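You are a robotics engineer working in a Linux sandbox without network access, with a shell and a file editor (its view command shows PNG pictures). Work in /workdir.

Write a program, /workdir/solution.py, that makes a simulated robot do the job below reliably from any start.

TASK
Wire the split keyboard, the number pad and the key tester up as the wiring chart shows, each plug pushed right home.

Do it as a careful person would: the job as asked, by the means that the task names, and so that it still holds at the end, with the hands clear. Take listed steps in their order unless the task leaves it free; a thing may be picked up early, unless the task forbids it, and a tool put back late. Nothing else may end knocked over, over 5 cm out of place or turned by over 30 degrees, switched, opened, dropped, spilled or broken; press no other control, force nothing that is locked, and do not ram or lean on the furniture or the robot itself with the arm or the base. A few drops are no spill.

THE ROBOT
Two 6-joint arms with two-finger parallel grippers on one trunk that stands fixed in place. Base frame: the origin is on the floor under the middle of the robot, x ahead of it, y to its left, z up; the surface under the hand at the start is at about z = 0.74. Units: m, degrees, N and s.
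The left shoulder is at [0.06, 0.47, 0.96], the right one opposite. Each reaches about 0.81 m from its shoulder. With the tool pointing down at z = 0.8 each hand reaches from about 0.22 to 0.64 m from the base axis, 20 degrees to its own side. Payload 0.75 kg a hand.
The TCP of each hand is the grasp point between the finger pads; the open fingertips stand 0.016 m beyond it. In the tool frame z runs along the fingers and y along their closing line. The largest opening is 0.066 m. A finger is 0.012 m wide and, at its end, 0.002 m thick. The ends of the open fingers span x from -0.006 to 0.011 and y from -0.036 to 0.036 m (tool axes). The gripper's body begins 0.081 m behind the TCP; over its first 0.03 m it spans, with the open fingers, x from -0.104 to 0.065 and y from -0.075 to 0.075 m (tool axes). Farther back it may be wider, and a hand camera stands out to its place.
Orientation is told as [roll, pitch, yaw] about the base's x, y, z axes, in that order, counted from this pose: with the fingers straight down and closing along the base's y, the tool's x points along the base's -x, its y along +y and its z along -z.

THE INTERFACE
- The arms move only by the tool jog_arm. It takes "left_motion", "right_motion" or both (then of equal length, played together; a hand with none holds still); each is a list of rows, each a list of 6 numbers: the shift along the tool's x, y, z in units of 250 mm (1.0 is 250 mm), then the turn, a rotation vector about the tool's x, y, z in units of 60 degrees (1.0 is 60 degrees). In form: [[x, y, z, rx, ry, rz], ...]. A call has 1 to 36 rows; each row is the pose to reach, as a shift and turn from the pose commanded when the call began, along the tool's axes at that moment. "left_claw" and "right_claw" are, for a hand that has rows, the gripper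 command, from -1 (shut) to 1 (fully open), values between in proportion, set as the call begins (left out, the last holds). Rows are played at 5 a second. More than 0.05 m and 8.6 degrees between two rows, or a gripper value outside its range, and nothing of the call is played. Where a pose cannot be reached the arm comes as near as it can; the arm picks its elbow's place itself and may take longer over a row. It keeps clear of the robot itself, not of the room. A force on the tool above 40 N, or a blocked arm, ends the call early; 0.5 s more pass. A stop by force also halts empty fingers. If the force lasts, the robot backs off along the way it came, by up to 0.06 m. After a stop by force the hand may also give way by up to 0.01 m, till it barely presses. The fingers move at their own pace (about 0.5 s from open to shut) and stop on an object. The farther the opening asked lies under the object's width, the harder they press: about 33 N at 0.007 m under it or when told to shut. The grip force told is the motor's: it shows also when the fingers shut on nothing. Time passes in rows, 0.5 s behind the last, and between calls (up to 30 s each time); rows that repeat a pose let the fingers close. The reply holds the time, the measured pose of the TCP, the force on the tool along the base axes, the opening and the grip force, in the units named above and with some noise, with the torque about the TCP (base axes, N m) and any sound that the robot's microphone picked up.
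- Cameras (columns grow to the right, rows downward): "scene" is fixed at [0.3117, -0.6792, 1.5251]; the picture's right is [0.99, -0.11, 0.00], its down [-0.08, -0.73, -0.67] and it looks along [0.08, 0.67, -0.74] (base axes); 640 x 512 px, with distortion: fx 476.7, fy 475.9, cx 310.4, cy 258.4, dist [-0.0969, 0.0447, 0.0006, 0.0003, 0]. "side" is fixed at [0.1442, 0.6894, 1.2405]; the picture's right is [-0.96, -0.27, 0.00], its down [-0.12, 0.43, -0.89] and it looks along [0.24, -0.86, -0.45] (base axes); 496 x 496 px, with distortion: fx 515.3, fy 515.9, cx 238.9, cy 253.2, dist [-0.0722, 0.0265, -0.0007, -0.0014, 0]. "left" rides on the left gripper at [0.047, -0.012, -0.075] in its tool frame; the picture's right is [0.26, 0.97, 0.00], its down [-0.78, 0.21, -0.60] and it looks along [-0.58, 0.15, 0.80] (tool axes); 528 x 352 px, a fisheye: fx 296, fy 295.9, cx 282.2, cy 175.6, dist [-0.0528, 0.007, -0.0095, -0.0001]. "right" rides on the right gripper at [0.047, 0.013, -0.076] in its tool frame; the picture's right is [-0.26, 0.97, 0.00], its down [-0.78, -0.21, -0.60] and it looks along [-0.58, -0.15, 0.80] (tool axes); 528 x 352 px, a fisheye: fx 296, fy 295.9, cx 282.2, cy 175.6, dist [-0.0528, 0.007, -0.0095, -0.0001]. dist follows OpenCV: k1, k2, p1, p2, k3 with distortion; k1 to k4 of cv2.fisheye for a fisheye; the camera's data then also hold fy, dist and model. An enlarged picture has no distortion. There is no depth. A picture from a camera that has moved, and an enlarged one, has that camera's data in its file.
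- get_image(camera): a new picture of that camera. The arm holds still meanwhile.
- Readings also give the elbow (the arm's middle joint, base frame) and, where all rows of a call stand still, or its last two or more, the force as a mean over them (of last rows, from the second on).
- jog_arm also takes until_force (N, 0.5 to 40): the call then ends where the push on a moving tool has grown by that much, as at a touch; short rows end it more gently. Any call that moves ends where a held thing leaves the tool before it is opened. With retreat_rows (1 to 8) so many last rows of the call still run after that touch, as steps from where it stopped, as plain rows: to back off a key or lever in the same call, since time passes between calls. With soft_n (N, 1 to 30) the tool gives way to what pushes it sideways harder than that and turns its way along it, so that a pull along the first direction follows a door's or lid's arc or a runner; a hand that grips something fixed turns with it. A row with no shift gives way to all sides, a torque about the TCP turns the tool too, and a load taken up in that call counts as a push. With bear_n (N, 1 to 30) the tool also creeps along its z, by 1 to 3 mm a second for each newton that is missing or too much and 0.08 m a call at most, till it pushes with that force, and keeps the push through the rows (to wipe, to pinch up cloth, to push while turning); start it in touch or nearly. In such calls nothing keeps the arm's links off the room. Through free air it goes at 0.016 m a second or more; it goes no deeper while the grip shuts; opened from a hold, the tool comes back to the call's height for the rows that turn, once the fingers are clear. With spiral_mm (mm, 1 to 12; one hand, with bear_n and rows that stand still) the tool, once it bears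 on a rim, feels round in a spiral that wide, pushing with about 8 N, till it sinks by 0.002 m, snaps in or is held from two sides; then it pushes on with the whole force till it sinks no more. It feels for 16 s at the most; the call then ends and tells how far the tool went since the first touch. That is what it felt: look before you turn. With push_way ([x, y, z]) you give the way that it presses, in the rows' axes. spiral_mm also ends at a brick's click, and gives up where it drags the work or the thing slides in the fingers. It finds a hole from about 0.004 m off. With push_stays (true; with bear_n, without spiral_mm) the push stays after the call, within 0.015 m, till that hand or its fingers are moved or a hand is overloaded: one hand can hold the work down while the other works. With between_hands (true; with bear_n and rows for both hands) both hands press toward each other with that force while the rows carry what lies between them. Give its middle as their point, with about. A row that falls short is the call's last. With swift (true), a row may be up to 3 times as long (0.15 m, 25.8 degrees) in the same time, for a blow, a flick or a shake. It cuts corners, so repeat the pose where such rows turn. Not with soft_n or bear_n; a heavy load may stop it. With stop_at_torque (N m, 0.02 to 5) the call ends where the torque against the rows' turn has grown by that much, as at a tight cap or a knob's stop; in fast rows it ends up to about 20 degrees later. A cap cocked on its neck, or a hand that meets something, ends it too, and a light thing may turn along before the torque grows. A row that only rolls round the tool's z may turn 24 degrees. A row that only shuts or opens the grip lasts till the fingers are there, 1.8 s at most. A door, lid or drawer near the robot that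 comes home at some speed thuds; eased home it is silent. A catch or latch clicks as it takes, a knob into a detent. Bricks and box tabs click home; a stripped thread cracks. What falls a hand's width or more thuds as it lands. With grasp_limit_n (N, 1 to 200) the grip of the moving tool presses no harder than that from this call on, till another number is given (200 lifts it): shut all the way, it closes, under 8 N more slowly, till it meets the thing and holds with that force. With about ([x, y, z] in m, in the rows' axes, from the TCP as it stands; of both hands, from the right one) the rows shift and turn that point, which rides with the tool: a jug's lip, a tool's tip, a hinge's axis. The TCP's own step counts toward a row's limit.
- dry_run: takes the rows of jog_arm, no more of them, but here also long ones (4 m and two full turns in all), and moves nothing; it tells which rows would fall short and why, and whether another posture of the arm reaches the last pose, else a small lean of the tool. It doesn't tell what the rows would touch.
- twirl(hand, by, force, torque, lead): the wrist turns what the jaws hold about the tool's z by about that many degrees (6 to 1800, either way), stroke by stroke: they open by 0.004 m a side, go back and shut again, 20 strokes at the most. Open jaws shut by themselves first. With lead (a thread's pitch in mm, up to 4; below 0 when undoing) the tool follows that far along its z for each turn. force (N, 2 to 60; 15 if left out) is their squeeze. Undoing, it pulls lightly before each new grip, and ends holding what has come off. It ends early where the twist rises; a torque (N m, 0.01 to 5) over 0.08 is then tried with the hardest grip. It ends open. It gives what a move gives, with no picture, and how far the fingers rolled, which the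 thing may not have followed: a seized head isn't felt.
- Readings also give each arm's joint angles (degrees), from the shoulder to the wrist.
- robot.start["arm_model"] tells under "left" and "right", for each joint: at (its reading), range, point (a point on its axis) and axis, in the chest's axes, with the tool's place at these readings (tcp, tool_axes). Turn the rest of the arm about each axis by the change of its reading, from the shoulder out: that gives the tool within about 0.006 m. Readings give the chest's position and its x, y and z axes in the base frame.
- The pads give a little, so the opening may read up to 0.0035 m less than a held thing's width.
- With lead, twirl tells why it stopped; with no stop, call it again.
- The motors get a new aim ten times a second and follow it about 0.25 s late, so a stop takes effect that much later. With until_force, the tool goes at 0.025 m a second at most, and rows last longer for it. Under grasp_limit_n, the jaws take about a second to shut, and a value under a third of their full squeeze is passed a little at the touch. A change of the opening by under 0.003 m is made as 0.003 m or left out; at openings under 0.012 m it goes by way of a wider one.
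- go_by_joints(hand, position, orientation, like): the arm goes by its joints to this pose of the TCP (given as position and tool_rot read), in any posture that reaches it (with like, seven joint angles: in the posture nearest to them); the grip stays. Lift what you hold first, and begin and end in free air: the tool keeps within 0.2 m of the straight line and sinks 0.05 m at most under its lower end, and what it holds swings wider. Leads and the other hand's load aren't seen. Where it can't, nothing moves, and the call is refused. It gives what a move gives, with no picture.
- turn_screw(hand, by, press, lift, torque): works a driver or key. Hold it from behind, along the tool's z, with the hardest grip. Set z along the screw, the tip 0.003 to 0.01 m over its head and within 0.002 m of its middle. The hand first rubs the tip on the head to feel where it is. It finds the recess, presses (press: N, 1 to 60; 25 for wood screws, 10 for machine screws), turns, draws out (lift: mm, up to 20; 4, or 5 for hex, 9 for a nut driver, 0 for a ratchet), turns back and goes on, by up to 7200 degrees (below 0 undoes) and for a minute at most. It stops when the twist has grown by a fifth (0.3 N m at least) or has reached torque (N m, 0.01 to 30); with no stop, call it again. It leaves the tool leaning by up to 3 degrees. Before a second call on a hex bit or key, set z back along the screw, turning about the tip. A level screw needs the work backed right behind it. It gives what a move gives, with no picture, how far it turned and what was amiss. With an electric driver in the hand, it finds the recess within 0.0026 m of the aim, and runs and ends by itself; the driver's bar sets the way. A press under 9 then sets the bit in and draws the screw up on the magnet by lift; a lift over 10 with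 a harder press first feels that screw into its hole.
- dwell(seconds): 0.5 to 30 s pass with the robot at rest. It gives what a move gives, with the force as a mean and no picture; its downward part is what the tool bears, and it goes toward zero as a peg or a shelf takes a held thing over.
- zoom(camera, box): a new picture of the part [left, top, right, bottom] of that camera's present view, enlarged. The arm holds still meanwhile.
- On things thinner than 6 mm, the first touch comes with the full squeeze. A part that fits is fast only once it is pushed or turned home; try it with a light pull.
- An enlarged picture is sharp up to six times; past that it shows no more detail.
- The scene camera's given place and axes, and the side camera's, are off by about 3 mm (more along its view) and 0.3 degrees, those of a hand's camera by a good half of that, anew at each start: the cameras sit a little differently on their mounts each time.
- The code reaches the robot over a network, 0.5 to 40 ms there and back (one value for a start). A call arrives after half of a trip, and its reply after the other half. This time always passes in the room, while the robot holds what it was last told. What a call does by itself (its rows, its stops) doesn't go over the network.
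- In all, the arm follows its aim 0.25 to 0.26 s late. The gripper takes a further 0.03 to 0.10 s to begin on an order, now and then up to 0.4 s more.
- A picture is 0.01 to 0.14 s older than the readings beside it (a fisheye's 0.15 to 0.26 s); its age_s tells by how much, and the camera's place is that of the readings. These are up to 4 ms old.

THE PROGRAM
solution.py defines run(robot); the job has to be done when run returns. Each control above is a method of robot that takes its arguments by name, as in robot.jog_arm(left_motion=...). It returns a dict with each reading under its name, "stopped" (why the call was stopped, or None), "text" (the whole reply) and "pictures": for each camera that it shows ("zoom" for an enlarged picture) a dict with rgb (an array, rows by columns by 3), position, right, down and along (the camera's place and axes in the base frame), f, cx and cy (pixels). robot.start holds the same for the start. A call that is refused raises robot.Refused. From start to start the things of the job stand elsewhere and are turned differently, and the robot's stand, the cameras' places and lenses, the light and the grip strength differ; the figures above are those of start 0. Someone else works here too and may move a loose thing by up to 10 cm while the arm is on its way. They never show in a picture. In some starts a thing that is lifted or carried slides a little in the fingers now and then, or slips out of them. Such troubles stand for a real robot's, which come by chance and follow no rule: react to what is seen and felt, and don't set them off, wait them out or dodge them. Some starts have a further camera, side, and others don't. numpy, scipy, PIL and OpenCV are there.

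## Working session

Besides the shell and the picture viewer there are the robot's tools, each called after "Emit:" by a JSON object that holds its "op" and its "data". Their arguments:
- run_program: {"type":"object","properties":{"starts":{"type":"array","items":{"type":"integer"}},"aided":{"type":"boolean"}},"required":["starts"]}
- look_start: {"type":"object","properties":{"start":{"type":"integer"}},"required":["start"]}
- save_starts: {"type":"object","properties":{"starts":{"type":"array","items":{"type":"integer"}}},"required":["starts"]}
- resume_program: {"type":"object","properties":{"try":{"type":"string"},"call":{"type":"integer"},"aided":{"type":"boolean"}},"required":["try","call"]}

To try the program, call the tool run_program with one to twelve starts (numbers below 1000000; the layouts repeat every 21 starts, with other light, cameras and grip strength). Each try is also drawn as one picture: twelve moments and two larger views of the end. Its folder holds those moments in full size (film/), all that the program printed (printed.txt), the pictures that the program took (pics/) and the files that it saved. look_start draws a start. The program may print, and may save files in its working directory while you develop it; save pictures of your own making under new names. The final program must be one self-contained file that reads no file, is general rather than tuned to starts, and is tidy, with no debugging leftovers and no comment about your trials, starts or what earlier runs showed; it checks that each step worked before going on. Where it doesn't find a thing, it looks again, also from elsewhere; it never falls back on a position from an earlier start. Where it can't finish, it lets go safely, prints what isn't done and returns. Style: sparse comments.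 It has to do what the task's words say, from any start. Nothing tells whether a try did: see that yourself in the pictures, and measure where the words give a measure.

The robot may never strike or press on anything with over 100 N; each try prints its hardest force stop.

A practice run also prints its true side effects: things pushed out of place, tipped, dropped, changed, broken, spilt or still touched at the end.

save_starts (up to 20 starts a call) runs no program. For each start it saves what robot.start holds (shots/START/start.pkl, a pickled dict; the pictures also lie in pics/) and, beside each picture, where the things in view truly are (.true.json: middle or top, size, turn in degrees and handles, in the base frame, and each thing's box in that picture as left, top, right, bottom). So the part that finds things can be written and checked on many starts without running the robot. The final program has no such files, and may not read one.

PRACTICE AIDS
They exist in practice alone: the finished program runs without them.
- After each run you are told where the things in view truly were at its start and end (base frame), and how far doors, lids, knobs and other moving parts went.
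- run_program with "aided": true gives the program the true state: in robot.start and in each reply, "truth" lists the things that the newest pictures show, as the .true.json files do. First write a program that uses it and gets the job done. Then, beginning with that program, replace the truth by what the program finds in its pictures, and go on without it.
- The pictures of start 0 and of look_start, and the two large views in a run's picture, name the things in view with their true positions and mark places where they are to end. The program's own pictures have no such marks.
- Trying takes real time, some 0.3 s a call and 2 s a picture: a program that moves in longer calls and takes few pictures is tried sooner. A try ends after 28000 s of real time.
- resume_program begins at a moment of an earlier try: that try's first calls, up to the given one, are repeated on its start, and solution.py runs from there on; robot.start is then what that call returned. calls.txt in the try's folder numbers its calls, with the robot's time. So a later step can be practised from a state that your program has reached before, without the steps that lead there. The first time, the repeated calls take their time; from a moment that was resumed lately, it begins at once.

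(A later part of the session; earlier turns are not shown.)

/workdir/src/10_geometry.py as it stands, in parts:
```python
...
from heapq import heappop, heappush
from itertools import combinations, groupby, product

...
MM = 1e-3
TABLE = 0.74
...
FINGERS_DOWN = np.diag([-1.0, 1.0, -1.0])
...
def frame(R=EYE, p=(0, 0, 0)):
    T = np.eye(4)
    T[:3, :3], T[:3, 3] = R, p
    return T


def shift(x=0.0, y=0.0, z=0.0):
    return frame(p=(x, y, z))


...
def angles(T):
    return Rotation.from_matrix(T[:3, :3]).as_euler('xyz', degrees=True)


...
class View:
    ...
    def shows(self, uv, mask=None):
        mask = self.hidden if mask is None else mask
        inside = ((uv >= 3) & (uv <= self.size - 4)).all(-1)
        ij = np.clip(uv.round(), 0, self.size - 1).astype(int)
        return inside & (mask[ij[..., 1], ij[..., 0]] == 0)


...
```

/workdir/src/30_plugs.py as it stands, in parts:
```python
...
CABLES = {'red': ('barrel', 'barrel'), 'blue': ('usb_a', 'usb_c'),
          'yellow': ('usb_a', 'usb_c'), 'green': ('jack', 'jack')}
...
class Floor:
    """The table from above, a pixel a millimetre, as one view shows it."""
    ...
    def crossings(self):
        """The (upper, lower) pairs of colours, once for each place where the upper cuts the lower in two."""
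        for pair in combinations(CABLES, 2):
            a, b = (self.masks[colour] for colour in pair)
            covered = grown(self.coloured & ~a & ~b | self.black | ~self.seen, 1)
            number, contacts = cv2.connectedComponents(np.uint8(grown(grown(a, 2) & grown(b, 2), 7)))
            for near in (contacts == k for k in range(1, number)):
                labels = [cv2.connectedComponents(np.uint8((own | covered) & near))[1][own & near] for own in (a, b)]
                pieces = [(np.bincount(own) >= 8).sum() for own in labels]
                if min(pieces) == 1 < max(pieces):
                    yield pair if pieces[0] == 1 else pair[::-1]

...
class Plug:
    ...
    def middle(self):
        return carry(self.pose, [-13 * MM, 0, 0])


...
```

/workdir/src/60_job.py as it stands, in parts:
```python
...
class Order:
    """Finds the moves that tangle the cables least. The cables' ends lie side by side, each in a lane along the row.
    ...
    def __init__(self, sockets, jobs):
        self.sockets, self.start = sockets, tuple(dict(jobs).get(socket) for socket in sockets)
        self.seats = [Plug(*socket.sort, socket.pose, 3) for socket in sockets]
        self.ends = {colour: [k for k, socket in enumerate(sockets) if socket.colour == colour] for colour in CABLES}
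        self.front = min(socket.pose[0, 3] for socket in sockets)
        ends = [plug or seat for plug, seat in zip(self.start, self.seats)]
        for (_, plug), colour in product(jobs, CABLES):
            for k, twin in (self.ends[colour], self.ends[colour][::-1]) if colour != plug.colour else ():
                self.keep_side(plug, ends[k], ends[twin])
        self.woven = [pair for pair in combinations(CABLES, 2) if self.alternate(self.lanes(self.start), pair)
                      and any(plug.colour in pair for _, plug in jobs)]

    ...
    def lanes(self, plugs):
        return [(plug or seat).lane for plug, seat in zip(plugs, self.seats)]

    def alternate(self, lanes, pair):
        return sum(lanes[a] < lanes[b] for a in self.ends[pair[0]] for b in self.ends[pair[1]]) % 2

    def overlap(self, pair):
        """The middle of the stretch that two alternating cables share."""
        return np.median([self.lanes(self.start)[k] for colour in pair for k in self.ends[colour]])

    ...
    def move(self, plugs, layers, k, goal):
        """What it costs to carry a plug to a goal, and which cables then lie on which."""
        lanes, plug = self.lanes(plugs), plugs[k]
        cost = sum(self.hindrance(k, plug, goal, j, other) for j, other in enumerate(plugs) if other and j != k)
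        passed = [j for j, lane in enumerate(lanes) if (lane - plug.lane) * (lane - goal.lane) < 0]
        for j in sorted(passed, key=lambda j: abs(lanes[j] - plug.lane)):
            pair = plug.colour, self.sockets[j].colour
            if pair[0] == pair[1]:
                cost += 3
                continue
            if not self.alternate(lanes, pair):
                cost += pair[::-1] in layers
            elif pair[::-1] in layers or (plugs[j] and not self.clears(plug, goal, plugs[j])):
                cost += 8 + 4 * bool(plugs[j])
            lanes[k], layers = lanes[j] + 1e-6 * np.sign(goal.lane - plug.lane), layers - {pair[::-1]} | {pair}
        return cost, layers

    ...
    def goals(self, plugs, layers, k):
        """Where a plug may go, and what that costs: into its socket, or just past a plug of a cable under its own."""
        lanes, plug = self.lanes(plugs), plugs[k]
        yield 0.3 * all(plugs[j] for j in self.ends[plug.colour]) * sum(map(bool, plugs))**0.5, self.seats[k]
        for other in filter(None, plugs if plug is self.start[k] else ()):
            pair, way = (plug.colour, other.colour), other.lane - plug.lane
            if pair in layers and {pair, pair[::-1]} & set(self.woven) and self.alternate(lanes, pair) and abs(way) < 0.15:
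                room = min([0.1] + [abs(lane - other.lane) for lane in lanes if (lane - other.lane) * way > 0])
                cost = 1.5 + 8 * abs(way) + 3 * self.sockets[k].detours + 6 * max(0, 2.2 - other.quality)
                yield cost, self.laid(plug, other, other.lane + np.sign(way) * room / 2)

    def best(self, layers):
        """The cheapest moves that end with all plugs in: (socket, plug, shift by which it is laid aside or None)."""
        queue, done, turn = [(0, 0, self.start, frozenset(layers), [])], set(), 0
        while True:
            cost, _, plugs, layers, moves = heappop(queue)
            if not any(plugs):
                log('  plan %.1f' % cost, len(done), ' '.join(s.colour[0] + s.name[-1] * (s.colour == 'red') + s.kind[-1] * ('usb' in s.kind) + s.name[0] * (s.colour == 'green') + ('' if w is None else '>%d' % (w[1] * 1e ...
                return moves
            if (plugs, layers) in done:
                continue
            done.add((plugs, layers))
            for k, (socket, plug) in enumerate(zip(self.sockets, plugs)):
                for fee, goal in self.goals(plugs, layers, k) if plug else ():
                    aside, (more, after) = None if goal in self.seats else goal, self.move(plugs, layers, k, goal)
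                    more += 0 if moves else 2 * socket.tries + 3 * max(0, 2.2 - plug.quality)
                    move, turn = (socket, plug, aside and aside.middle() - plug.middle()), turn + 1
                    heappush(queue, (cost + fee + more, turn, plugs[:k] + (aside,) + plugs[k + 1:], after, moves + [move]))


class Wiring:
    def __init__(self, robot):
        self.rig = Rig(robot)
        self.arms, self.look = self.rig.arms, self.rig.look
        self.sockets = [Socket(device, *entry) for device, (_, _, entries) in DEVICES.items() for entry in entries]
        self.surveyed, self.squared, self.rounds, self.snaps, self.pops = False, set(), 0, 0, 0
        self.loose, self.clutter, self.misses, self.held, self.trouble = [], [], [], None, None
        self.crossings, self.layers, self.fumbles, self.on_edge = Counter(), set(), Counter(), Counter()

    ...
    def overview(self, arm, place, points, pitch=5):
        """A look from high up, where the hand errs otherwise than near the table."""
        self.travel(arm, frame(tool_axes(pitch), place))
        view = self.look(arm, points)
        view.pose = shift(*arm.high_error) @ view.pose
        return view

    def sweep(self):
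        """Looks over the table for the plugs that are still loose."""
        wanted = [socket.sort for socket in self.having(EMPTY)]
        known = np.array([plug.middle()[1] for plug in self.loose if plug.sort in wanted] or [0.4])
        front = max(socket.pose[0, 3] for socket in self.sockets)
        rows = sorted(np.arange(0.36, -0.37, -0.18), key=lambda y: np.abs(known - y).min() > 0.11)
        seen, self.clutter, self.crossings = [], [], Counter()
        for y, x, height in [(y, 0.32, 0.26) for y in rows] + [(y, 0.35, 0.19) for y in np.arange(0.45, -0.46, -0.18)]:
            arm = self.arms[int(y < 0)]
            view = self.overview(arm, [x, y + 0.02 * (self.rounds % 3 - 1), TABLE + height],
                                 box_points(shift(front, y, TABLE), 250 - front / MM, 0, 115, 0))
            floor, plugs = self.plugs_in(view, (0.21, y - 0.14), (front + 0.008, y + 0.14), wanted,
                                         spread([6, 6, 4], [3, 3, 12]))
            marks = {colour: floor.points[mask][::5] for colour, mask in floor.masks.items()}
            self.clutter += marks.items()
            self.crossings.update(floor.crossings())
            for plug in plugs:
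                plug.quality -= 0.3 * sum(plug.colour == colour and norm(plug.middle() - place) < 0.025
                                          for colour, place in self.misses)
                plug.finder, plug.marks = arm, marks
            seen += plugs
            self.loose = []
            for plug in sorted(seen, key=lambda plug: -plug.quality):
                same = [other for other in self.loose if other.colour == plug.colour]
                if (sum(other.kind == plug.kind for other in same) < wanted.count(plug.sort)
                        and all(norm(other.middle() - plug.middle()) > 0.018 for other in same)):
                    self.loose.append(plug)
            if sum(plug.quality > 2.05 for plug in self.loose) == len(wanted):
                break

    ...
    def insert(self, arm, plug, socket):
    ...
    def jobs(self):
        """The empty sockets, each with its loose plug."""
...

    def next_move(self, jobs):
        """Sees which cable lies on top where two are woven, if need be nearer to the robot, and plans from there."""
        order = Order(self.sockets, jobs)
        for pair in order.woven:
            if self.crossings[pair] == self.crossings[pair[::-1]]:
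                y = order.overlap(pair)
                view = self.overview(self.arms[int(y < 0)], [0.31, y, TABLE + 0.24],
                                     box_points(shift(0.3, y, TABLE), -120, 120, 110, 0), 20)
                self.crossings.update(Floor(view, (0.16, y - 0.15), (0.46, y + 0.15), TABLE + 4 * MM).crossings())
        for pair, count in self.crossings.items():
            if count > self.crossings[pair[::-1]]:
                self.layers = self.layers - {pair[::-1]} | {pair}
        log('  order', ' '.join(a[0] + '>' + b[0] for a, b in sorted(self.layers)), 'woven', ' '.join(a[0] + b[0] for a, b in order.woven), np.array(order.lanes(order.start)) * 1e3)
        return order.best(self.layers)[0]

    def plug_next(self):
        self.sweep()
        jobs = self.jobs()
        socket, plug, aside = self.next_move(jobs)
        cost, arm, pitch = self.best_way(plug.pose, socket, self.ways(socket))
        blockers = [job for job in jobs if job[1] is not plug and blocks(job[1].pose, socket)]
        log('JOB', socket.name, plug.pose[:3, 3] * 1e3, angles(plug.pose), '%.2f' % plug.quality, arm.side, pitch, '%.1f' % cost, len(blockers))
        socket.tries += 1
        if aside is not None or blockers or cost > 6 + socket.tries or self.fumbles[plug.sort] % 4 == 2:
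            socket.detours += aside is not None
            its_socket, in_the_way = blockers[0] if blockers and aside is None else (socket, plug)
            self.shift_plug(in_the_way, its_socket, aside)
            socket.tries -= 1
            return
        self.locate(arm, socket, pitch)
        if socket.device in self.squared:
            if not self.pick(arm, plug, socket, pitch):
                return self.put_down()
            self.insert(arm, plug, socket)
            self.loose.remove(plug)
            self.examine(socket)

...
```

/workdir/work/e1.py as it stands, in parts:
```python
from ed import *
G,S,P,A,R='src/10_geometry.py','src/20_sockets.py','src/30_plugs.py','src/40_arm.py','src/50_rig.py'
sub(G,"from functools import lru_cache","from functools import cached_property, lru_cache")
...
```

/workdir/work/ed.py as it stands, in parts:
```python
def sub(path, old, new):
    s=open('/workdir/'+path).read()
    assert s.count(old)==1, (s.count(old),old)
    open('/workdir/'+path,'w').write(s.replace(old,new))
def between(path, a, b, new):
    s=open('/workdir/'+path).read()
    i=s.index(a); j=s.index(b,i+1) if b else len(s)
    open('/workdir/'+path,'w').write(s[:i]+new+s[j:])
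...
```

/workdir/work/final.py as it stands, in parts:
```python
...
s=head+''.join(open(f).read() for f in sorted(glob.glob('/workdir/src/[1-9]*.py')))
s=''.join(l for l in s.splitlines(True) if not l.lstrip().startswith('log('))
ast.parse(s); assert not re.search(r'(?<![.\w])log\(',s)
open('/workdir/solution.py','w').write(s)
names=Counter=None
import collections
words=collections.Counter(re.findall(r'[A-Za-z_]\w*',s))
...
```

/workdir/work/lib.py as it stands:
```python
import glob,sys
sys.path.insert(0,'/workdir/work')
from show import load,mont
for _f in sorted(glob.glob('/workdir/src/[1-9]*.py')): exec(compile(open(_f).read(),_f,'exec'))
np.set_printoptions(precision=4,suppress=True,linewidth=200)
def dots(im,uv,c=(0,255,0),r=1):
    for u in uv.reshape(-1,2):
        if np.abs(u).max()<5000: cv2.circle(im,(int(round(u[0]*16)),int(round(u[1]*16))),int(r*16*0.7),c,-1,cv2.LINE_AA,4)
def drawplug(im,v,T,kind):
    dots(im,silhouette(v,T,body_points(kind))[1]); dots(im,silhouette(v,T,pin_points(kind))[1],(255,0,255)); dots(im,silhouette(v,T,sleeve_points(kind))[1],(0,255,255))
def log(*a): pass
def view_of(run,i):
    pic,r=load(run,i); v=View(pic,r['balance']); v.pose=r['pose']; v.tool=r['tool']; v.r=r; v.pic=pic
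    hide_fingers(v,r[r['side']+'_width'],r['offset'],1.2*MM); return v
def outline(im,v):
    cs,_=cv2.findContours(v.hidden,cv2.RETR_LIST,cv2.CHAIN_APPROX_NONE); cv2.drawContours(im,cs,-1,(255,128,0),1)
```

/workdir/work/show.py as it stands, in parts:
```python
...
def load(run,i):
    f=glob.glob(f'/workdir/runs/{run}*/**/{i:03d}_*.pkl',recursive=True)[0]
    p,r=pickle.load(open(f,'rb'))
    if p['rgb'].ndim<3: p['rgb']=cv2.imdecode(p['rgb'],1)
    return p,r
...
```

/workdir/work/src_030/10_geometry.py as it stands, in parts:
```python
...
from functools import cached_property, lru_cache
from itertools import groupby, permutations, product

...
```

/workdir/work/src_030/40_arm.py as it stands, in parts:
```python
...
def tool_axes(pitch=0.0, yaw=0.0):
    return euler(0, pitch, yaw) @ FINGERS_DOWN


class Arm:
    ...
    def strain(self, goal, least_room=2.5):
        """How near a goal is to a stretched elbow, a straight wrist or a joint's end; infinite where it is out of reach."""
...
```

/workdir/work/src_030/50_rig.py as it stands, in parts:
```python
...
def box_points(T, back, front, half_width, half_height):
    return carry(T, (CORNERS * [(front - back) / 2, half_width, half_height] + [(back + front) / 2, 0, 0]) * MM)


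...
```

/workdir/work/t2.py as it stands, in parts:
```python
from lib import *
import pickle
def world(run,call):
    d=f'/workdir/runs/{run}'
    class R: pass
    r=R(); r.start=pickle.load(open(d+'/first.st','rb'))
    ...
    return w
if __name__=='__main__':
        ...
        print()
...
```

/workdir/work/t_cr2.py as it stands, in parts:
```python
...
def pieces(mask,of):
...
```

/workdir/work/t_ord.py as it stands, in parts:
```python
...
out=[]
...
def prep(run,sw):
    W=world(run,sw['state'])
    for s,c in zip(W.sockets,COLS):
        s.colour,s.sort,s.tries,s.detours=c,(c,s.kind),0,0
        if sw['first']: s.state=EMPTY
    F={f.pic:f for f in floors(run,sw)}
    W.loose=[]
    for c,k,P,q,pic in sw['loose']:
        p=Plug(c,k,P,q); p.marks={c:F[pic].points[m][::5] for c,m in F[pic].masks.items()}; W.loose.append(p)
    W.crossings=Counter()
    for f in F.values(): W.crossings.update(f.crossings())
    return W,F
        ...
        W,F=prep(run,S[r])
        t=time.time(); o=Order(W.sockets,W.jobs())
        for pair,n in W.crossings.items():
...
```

```bash
cd /workdir/work && sed -i 's/y=0.18\*round(v.tool\[1,3\]\/0.18) if .*/y=0.09*round(v.tool[1,3]\/0.09)/' t_sweeps.py && rm sw_*.pk && (python3 t_sweeps.py 025 032 024_start37 > o1.txt 2>&1 & python3 t_sweeps.py 026 > o2.txt 2>&1; wait); cat o1.txt o2.txt | tail -5; python3 - <<'E'
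from t_ord import *
v=view_of('025_start105',24); print(v.tool[:3,3],angles(v.tool[:3,:3]@FINGERS_DOWN))
W=world('025_start105',pickle.load(open('sw_025_start105.pk','rb'))[0]['state'])
for y in (0,0.05,0.1,0.2,0.3):
    print(y,[round(W.arms[0].strain(frame(tool_axes(p),[x,y,TABLE+z])),1) for p,x,z in ((5,0.32,0.26),(20,0.31,0.24),(20,0.31,0.2),(15,0.3,0.22))])
E
python3 t_ord.py "[0]" "[0,1,2,3,4,5,7,11,13,16,19,20]" | cut -d'|' -f2
```

```text
[ 0.3134 -0.0019  0.953 ] [8.5509 9.8232 0.5236]
0 [np.float64(0.1), np.float64(1.4), np.float64(0.0), 0.0]
0.05 [0.0, 0.0, 0.0, 0.0]
0.1 [0.0, 0.0, 0.0, 0.0]
0.2 [0.0, 0.0, 0.0, 0.0]
0.3 [0.0, 0.0, 0.0, 0.0]
   plan 9.0 160 yc rT ya rR ba bc gm gs 0.0s [161, 62, -18, 202, 104, -217, -298, -391]
   plan 7.5 243 ba bc yc rR rT ya gm gs 0.0s [396, 308, 176, 354, 255, 10, -178, -278]
   plan 17.0 135 yc ya rT rR gs gm ba bc 0.0s [229, 131, 14, 173, 72, -180, -118, -212]
   plan 9.9 279 ya>95 rT ya rR ba yc bc gm gs 0.0s [168, 68, -15, 122, 23, -210, -252, -345]
   plan 5.3 81 rT rR>73 rR ya bc ba yc gm gs 0.0s [219, 144, 40, 168, 74, -139, -238, -336]
   plan 5.4 241 ya yc gm>172 bc gm ba gs rT rR 0.0s [283, 187, -46, 121, 31, -240, -193, -295]
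   plan 7.5 417 rT ba>109 yc ya>-88 rR ya ba bc gm gs 0.1s [222, 126, 127, 174, 70, -55, -252, -357]
   plan 7.1 416 rT ba>-101 yc ya>-88 rR ya ba bc gm gs 0.1s [224, 128, 129, 176, 72, -53, -250, -355]
   plan 6.1 287 rT rR yc ya>-77 ba ya bc gm gs 0.0s [299, 203, 113, 163, 65, -77, -234, -335]
   plan 4.2 81 rT ya>-55 rR ya yc ba bc gm gs 0.0s [284, 184, 60, 197, 101, -108, -170, -237]
   plan 6.5 358 rT yc ya>-108 rR ya ba bc gm gs 0.1s [165, 64, -36, 135, 21, -226, -190, -291]
   plan 3.8 92 gm gs bc yc rR ba ya rT 0.0s [251, 159, 83, 209, 117, -99, -151, -251]
   plan 6.4 111 yc ya rT rR ba gm bc gs 0.0s [163, 68, -78, 120, 19, -274, -158, -252]
```

```bash
cd /workdir && cat > /tmp/e.py <<'E'
import sys; sys.path.insert(0,'/workdir/work')
from ed import *
P='src/30_plugs.py'
sub(P,'"""The (upper, lower) pairs of colours, once for each place where the upper cuts the lower in two."""','"""The places where one colour cuts another in two, as (x, (upper, lower))."""')
sub(P,"yield pair if pieces[0] == 1 else pair[::-1]","yield self.points[near][:, 0].mean(), pair if pieces[0] == 1 else pair[::-1]")
sub(J,"self.crossings, self.layers, self.fumbles, self.on_edge = Counter(), set(), Counter(), Counter()","self.crossings, self.layers, self.fumbles, self.on_edge = [], set(), Counter(), Counter()")
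sub(J,"seen, self.clutter, self.crossings = [], [], Counter()","seen, self.clutter, self.crossings = [], [], []")
sub(J,"            self.crossings.update(floor.crossings())\n","            self.crossings += floor.crossings()\n")
sub(J,"self.woven = [pair for pair in combinations(CABLES, 2) if self.alternate(self.lanes(self.start), pair)\n                      and any(plug.colour in pair for _, plug in jobs)]",
      "self.woven = [pair for pair in permutations(CABLES, 2)\n                      if self.alternate(self.lanes(self.start), pair) and any(plug.colour in pair for _, plug in jobs)]")
sub('src/10_geometry.py',"groupby, product","groupby, permutations, product")
sub(J,"cost += pair[::-1] in layers\n","cost += 2 * (pair[::-1] in layers)\n")
sub(J,'''            if pair in layers and {pair, pair[::-1]} & set(self.woven) and self.alternate(lanes, pair) and abs(way) < 0.15:
                room = min([0.1] + [abs(lane - other.lane) for lane in lanes if (lane - other.lane) * way > 0])
''','''            if pair in layers and pair in self.woven and self.alternate(lanes, pair) and abs(way) < 0.1:
                room = min([0.1] + [abs(lane - other.lane) for lane in lanes if (lane - other.lane) * way > 0])
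''')
sub(J,'''"""The cheapest moves that end with all plugs in: (socket, plug, shift by which it is laid aside or None)."""''','''"""The cheapest moves that end with all plugs in, as (socket, plug, shift aside or None, layers after it)."""''')
sub(J,"for s, _, w in moves","for s, _, w, _ in moves")
sub(J,"aside and aside.middle() - plug.middle()), turn + 1","aside and aside.middle() - plug.middle(), after), turn + 1")
between(J,"    def next_move(self, jobs):","    def plug_next",'''    def next_move(self, jobs):
        """Plans from which cable lies on which: as they were laid, or else as their foremost crossing shows."""
        order = Order(self.sockets, jobs)
        layers = {pair for pair in self.layers if pair in order.woven}
        for pair in order.woven:
            if pair[0] < pair[1] and not {pair, pair[::-1]} & (layers | {seen for _, seen in self.crossings}):
                y = order.overlap(pair)
                view = self.overview(self.arms[int(y < 0)], [0.31, y, TABLE + 0.22],
                                     box_points(shift(0.3, y, TABLE), -120, 120, 110, 0), 20)
                self.crossings += Floor(view, (0.16, y - 0.15), (0.46, y + 0.15), TABLE + 4 * MM).crossings()
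        for _, pair in sorted(self.crossings, reverse=True):
            layers |= set() if pair[::-1] in layers else {pair}
        log('  order', ' '.join(a[0] + '>' + b[0] for a, b in sorted(layers)), 'woven', ' '.join(a[0] + b[0] for a, b in order.woven if a < b), np.array(order.lanes(order.start)) * 1e3, 'seen', ' '.join('%s>%s%d' % (a[0], b[0], x * 1e3) for x, (a, b) in self.crossings))
        *move, self.layers = order.best(layers)[0]
        return move

''')
sub('work/t_ord.py',"""    W.crossings=Counter()
    for f in F.values(): W.crossings.update(f.crossings())""","""    W.crossings=[c for f in F.values() for c in f.crossings()]""")
between('work/t_ord.py',"        t=time.time()",None,'''        o=Order(W.sockets,W.jobs()); layers=set()
        for _, pair in sorted(W.crossings, reverse=True): layers |= set() if pair[::-1] in layers else {pair}
        if L==2 and r==0: layers|={('yellow','red'),('blue','green')}
        o.best(layers)
        mm=lambda a:' '.join('%d'%(x*1e3) for x in a)
        print(f'L{L} r{r}',*[f'{a[0]}>{b[0]}' for a,b in layers],'woven',*[a[0]+b[0] for a,b in o.woven if a<b],'|',out[-1],'|',mm(o.lanes(o.start))+' / '+mm(s.lane for s in o.seats) if len(sys.argv)>2 else '')
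''')
E
python3 /tmp/e.py; cd work; python3 t_ord.py "[0]" "[0,1,2,3,4,5,7,11,13,16,19,20]"
```

```text
L0 r0 y>r woven ry |   plan 10.0 179 yc rT ya rR ba bc gm gs | 161 61 -17 202 103 -217 -298 -390 / 245 165 124 82 -16 -123 -197 -275
L1 r0 r>y woven ry |   plan 8.5 262 ba bc yc rR rT ya gm gs | 396 308 176 354 255 9 -178 -278 / 348 266 223 183 82 -17 -92 -169
L2 r0 y>r b>g woven ry bg |   plan 4.5 117 rT yc ya>-89 rR ya gs gm ba bc | 228 130 13 172 72 -180 -117 -211 / 287 210 168 126 34 -77 -152 -244
L3 r0 y>r woven ry |   plan 10.9 310 ya>95 rT ya rR ba yc bc gm gs | 167 68 -15 122 22 -209 -251 -344 / 247 169 127 86 -20 -119 -193 -274
L4 r0 b>y r>y woven ry |   plan 5.3 81 rT rR>73 rR ya bc ba yc gm gs | 219 144 40 167 74 -139 -237 -336 / 303 212 171 129 42 -66 -141 -235
L5 r0 g>b woven bg |   plan 7.4 226 ya yc ba gm gs>84 bc gs rT rR | 283 187 -45 121 30 -239 -193 -295 / 260 180 138 95 4 -106 -181 -269
L7 r0 y>r b>y b>r woven ry br by |   plan 7.5 395 rT ba>109 yc ya>-88 rR ya ba bc gm gs | 221 126 127 173 69 -54 -252 -357 / 300 223 180 139 45 -54 -129 -205
L7 r0 y>r b>y b>r woven ry br by |   plan 7.1 395 rT ba>-101 yc ya>-88 rR ya ba bc gm gs | 223 128 129 175 71 -53 -249 -354 / 301 225 183 141 46 -51 -126 -201
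L11 r0 y>b woven by |   plan 6.1 210 rT rR yc ya>-77 ba ya bc gm gs | 298 203 112 162 65 -76 -234 -335 / 303 230 188 146 57 -68 -143 -239
L13 r0 y>r g>b woven ry |   plan 4.2 83 rT ya>-55 rR ya yc ba bc gm gs | 284 183 59 197 100 -108 -170 -236 / 339 260 218 176 87 -7 -81 -162
L16 r0 y>r b>g woven ry bg |   plan 6.5 345 rT yc ya>-108 rR ya ba bc gm gs | 165 63 -35 135 20 -225 -190 -290 / 256 175 132 90 -10 -105 -180 -266
L19 r0 y>r woven ry |   plan 3.8 92 gm gs bc yc rR ba ya rT | 251 159 82 209 116 -99 -150 -251 / 251 164 121 79 -20 -127 -202 -270
L20 r0 r>y g>b woven ry |   plan 7.4 131 yc ya rT rR ba gm bc gs | 162 68 -78 120 19 -274 -157 -251 / 243 161 119 77 -17 -121 -197 -281
```

```bash
cd /workdir; ls; ls work | head -100; wc -l src/*.py
```

```text
pics
runs
shots
solution.py
src
start0
work
base.py
build.sh
cal1.py
cal2.py
cal3.py
cal4.py
cal5.py
cal6.py
cal7.py
cal8.py
crop.py
d1.py
d2.py
d3.py
d4.py
d5.py
d6.py
d7.py
d8.py
dev.py
e.py
e1.py
e2.py
e3.py
e4.py
e5.py
ed.py
exp.py
final.py
fing.pk
hands.jpg
k1.py
kin.py
lib.py
m.py
match.py
o1.txt
o2.txt
s1.py
s2.py
s3.py
s4.py
s5.py
s6.py
scenes0.jpg
scenes1.jpg
scenes2.jpg
scenes3.jpg
sheet.py
show.py
solution_030.py
src_013
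src_017
src_019
src_021
src_023
src_025
src_029
src_030
sum.py
sum.sh
sw_024_start37.pk
sw_025_start101.pk
sw_025_start102.pk
sw_025_start103.pk
sw_025_start104.pk
sw_025_start105.pk
sw_025_start106.pk
sw_025_start107.pk
sw_025_start108.pk
sw_026_start109.pk
sw_026_start110.pk
sw_026_start111.pk
sw_026_start112.pk
sw_026_start113.pk
sw_026_start114.pk
sw_026_start115.pk
sw_026_start116.pk
sw_026_start117.pk
sw_026_start118.pk
sw_026_start119.pk
sw_026_start120.pk
sw_032_start217.pk
t.py
t1.py
t2.py
t3.py
t4.py
t5.py
t6.py
t7.py
t_ask.py
t_ask2.py
t_ask3.py
t_caught.py
t_cord.py
t_cr2.py
t_cross.py
t_depth.py
t_drift.py
  183 src/10_geometry.py
  135 src/20_sockets.py
  256 src/30_plugs.py
   17 src/35_chart.py
  170 src/40_arm.py
   65 src/50_rig.py
 1025 src/60_job.py
 1851 total
```

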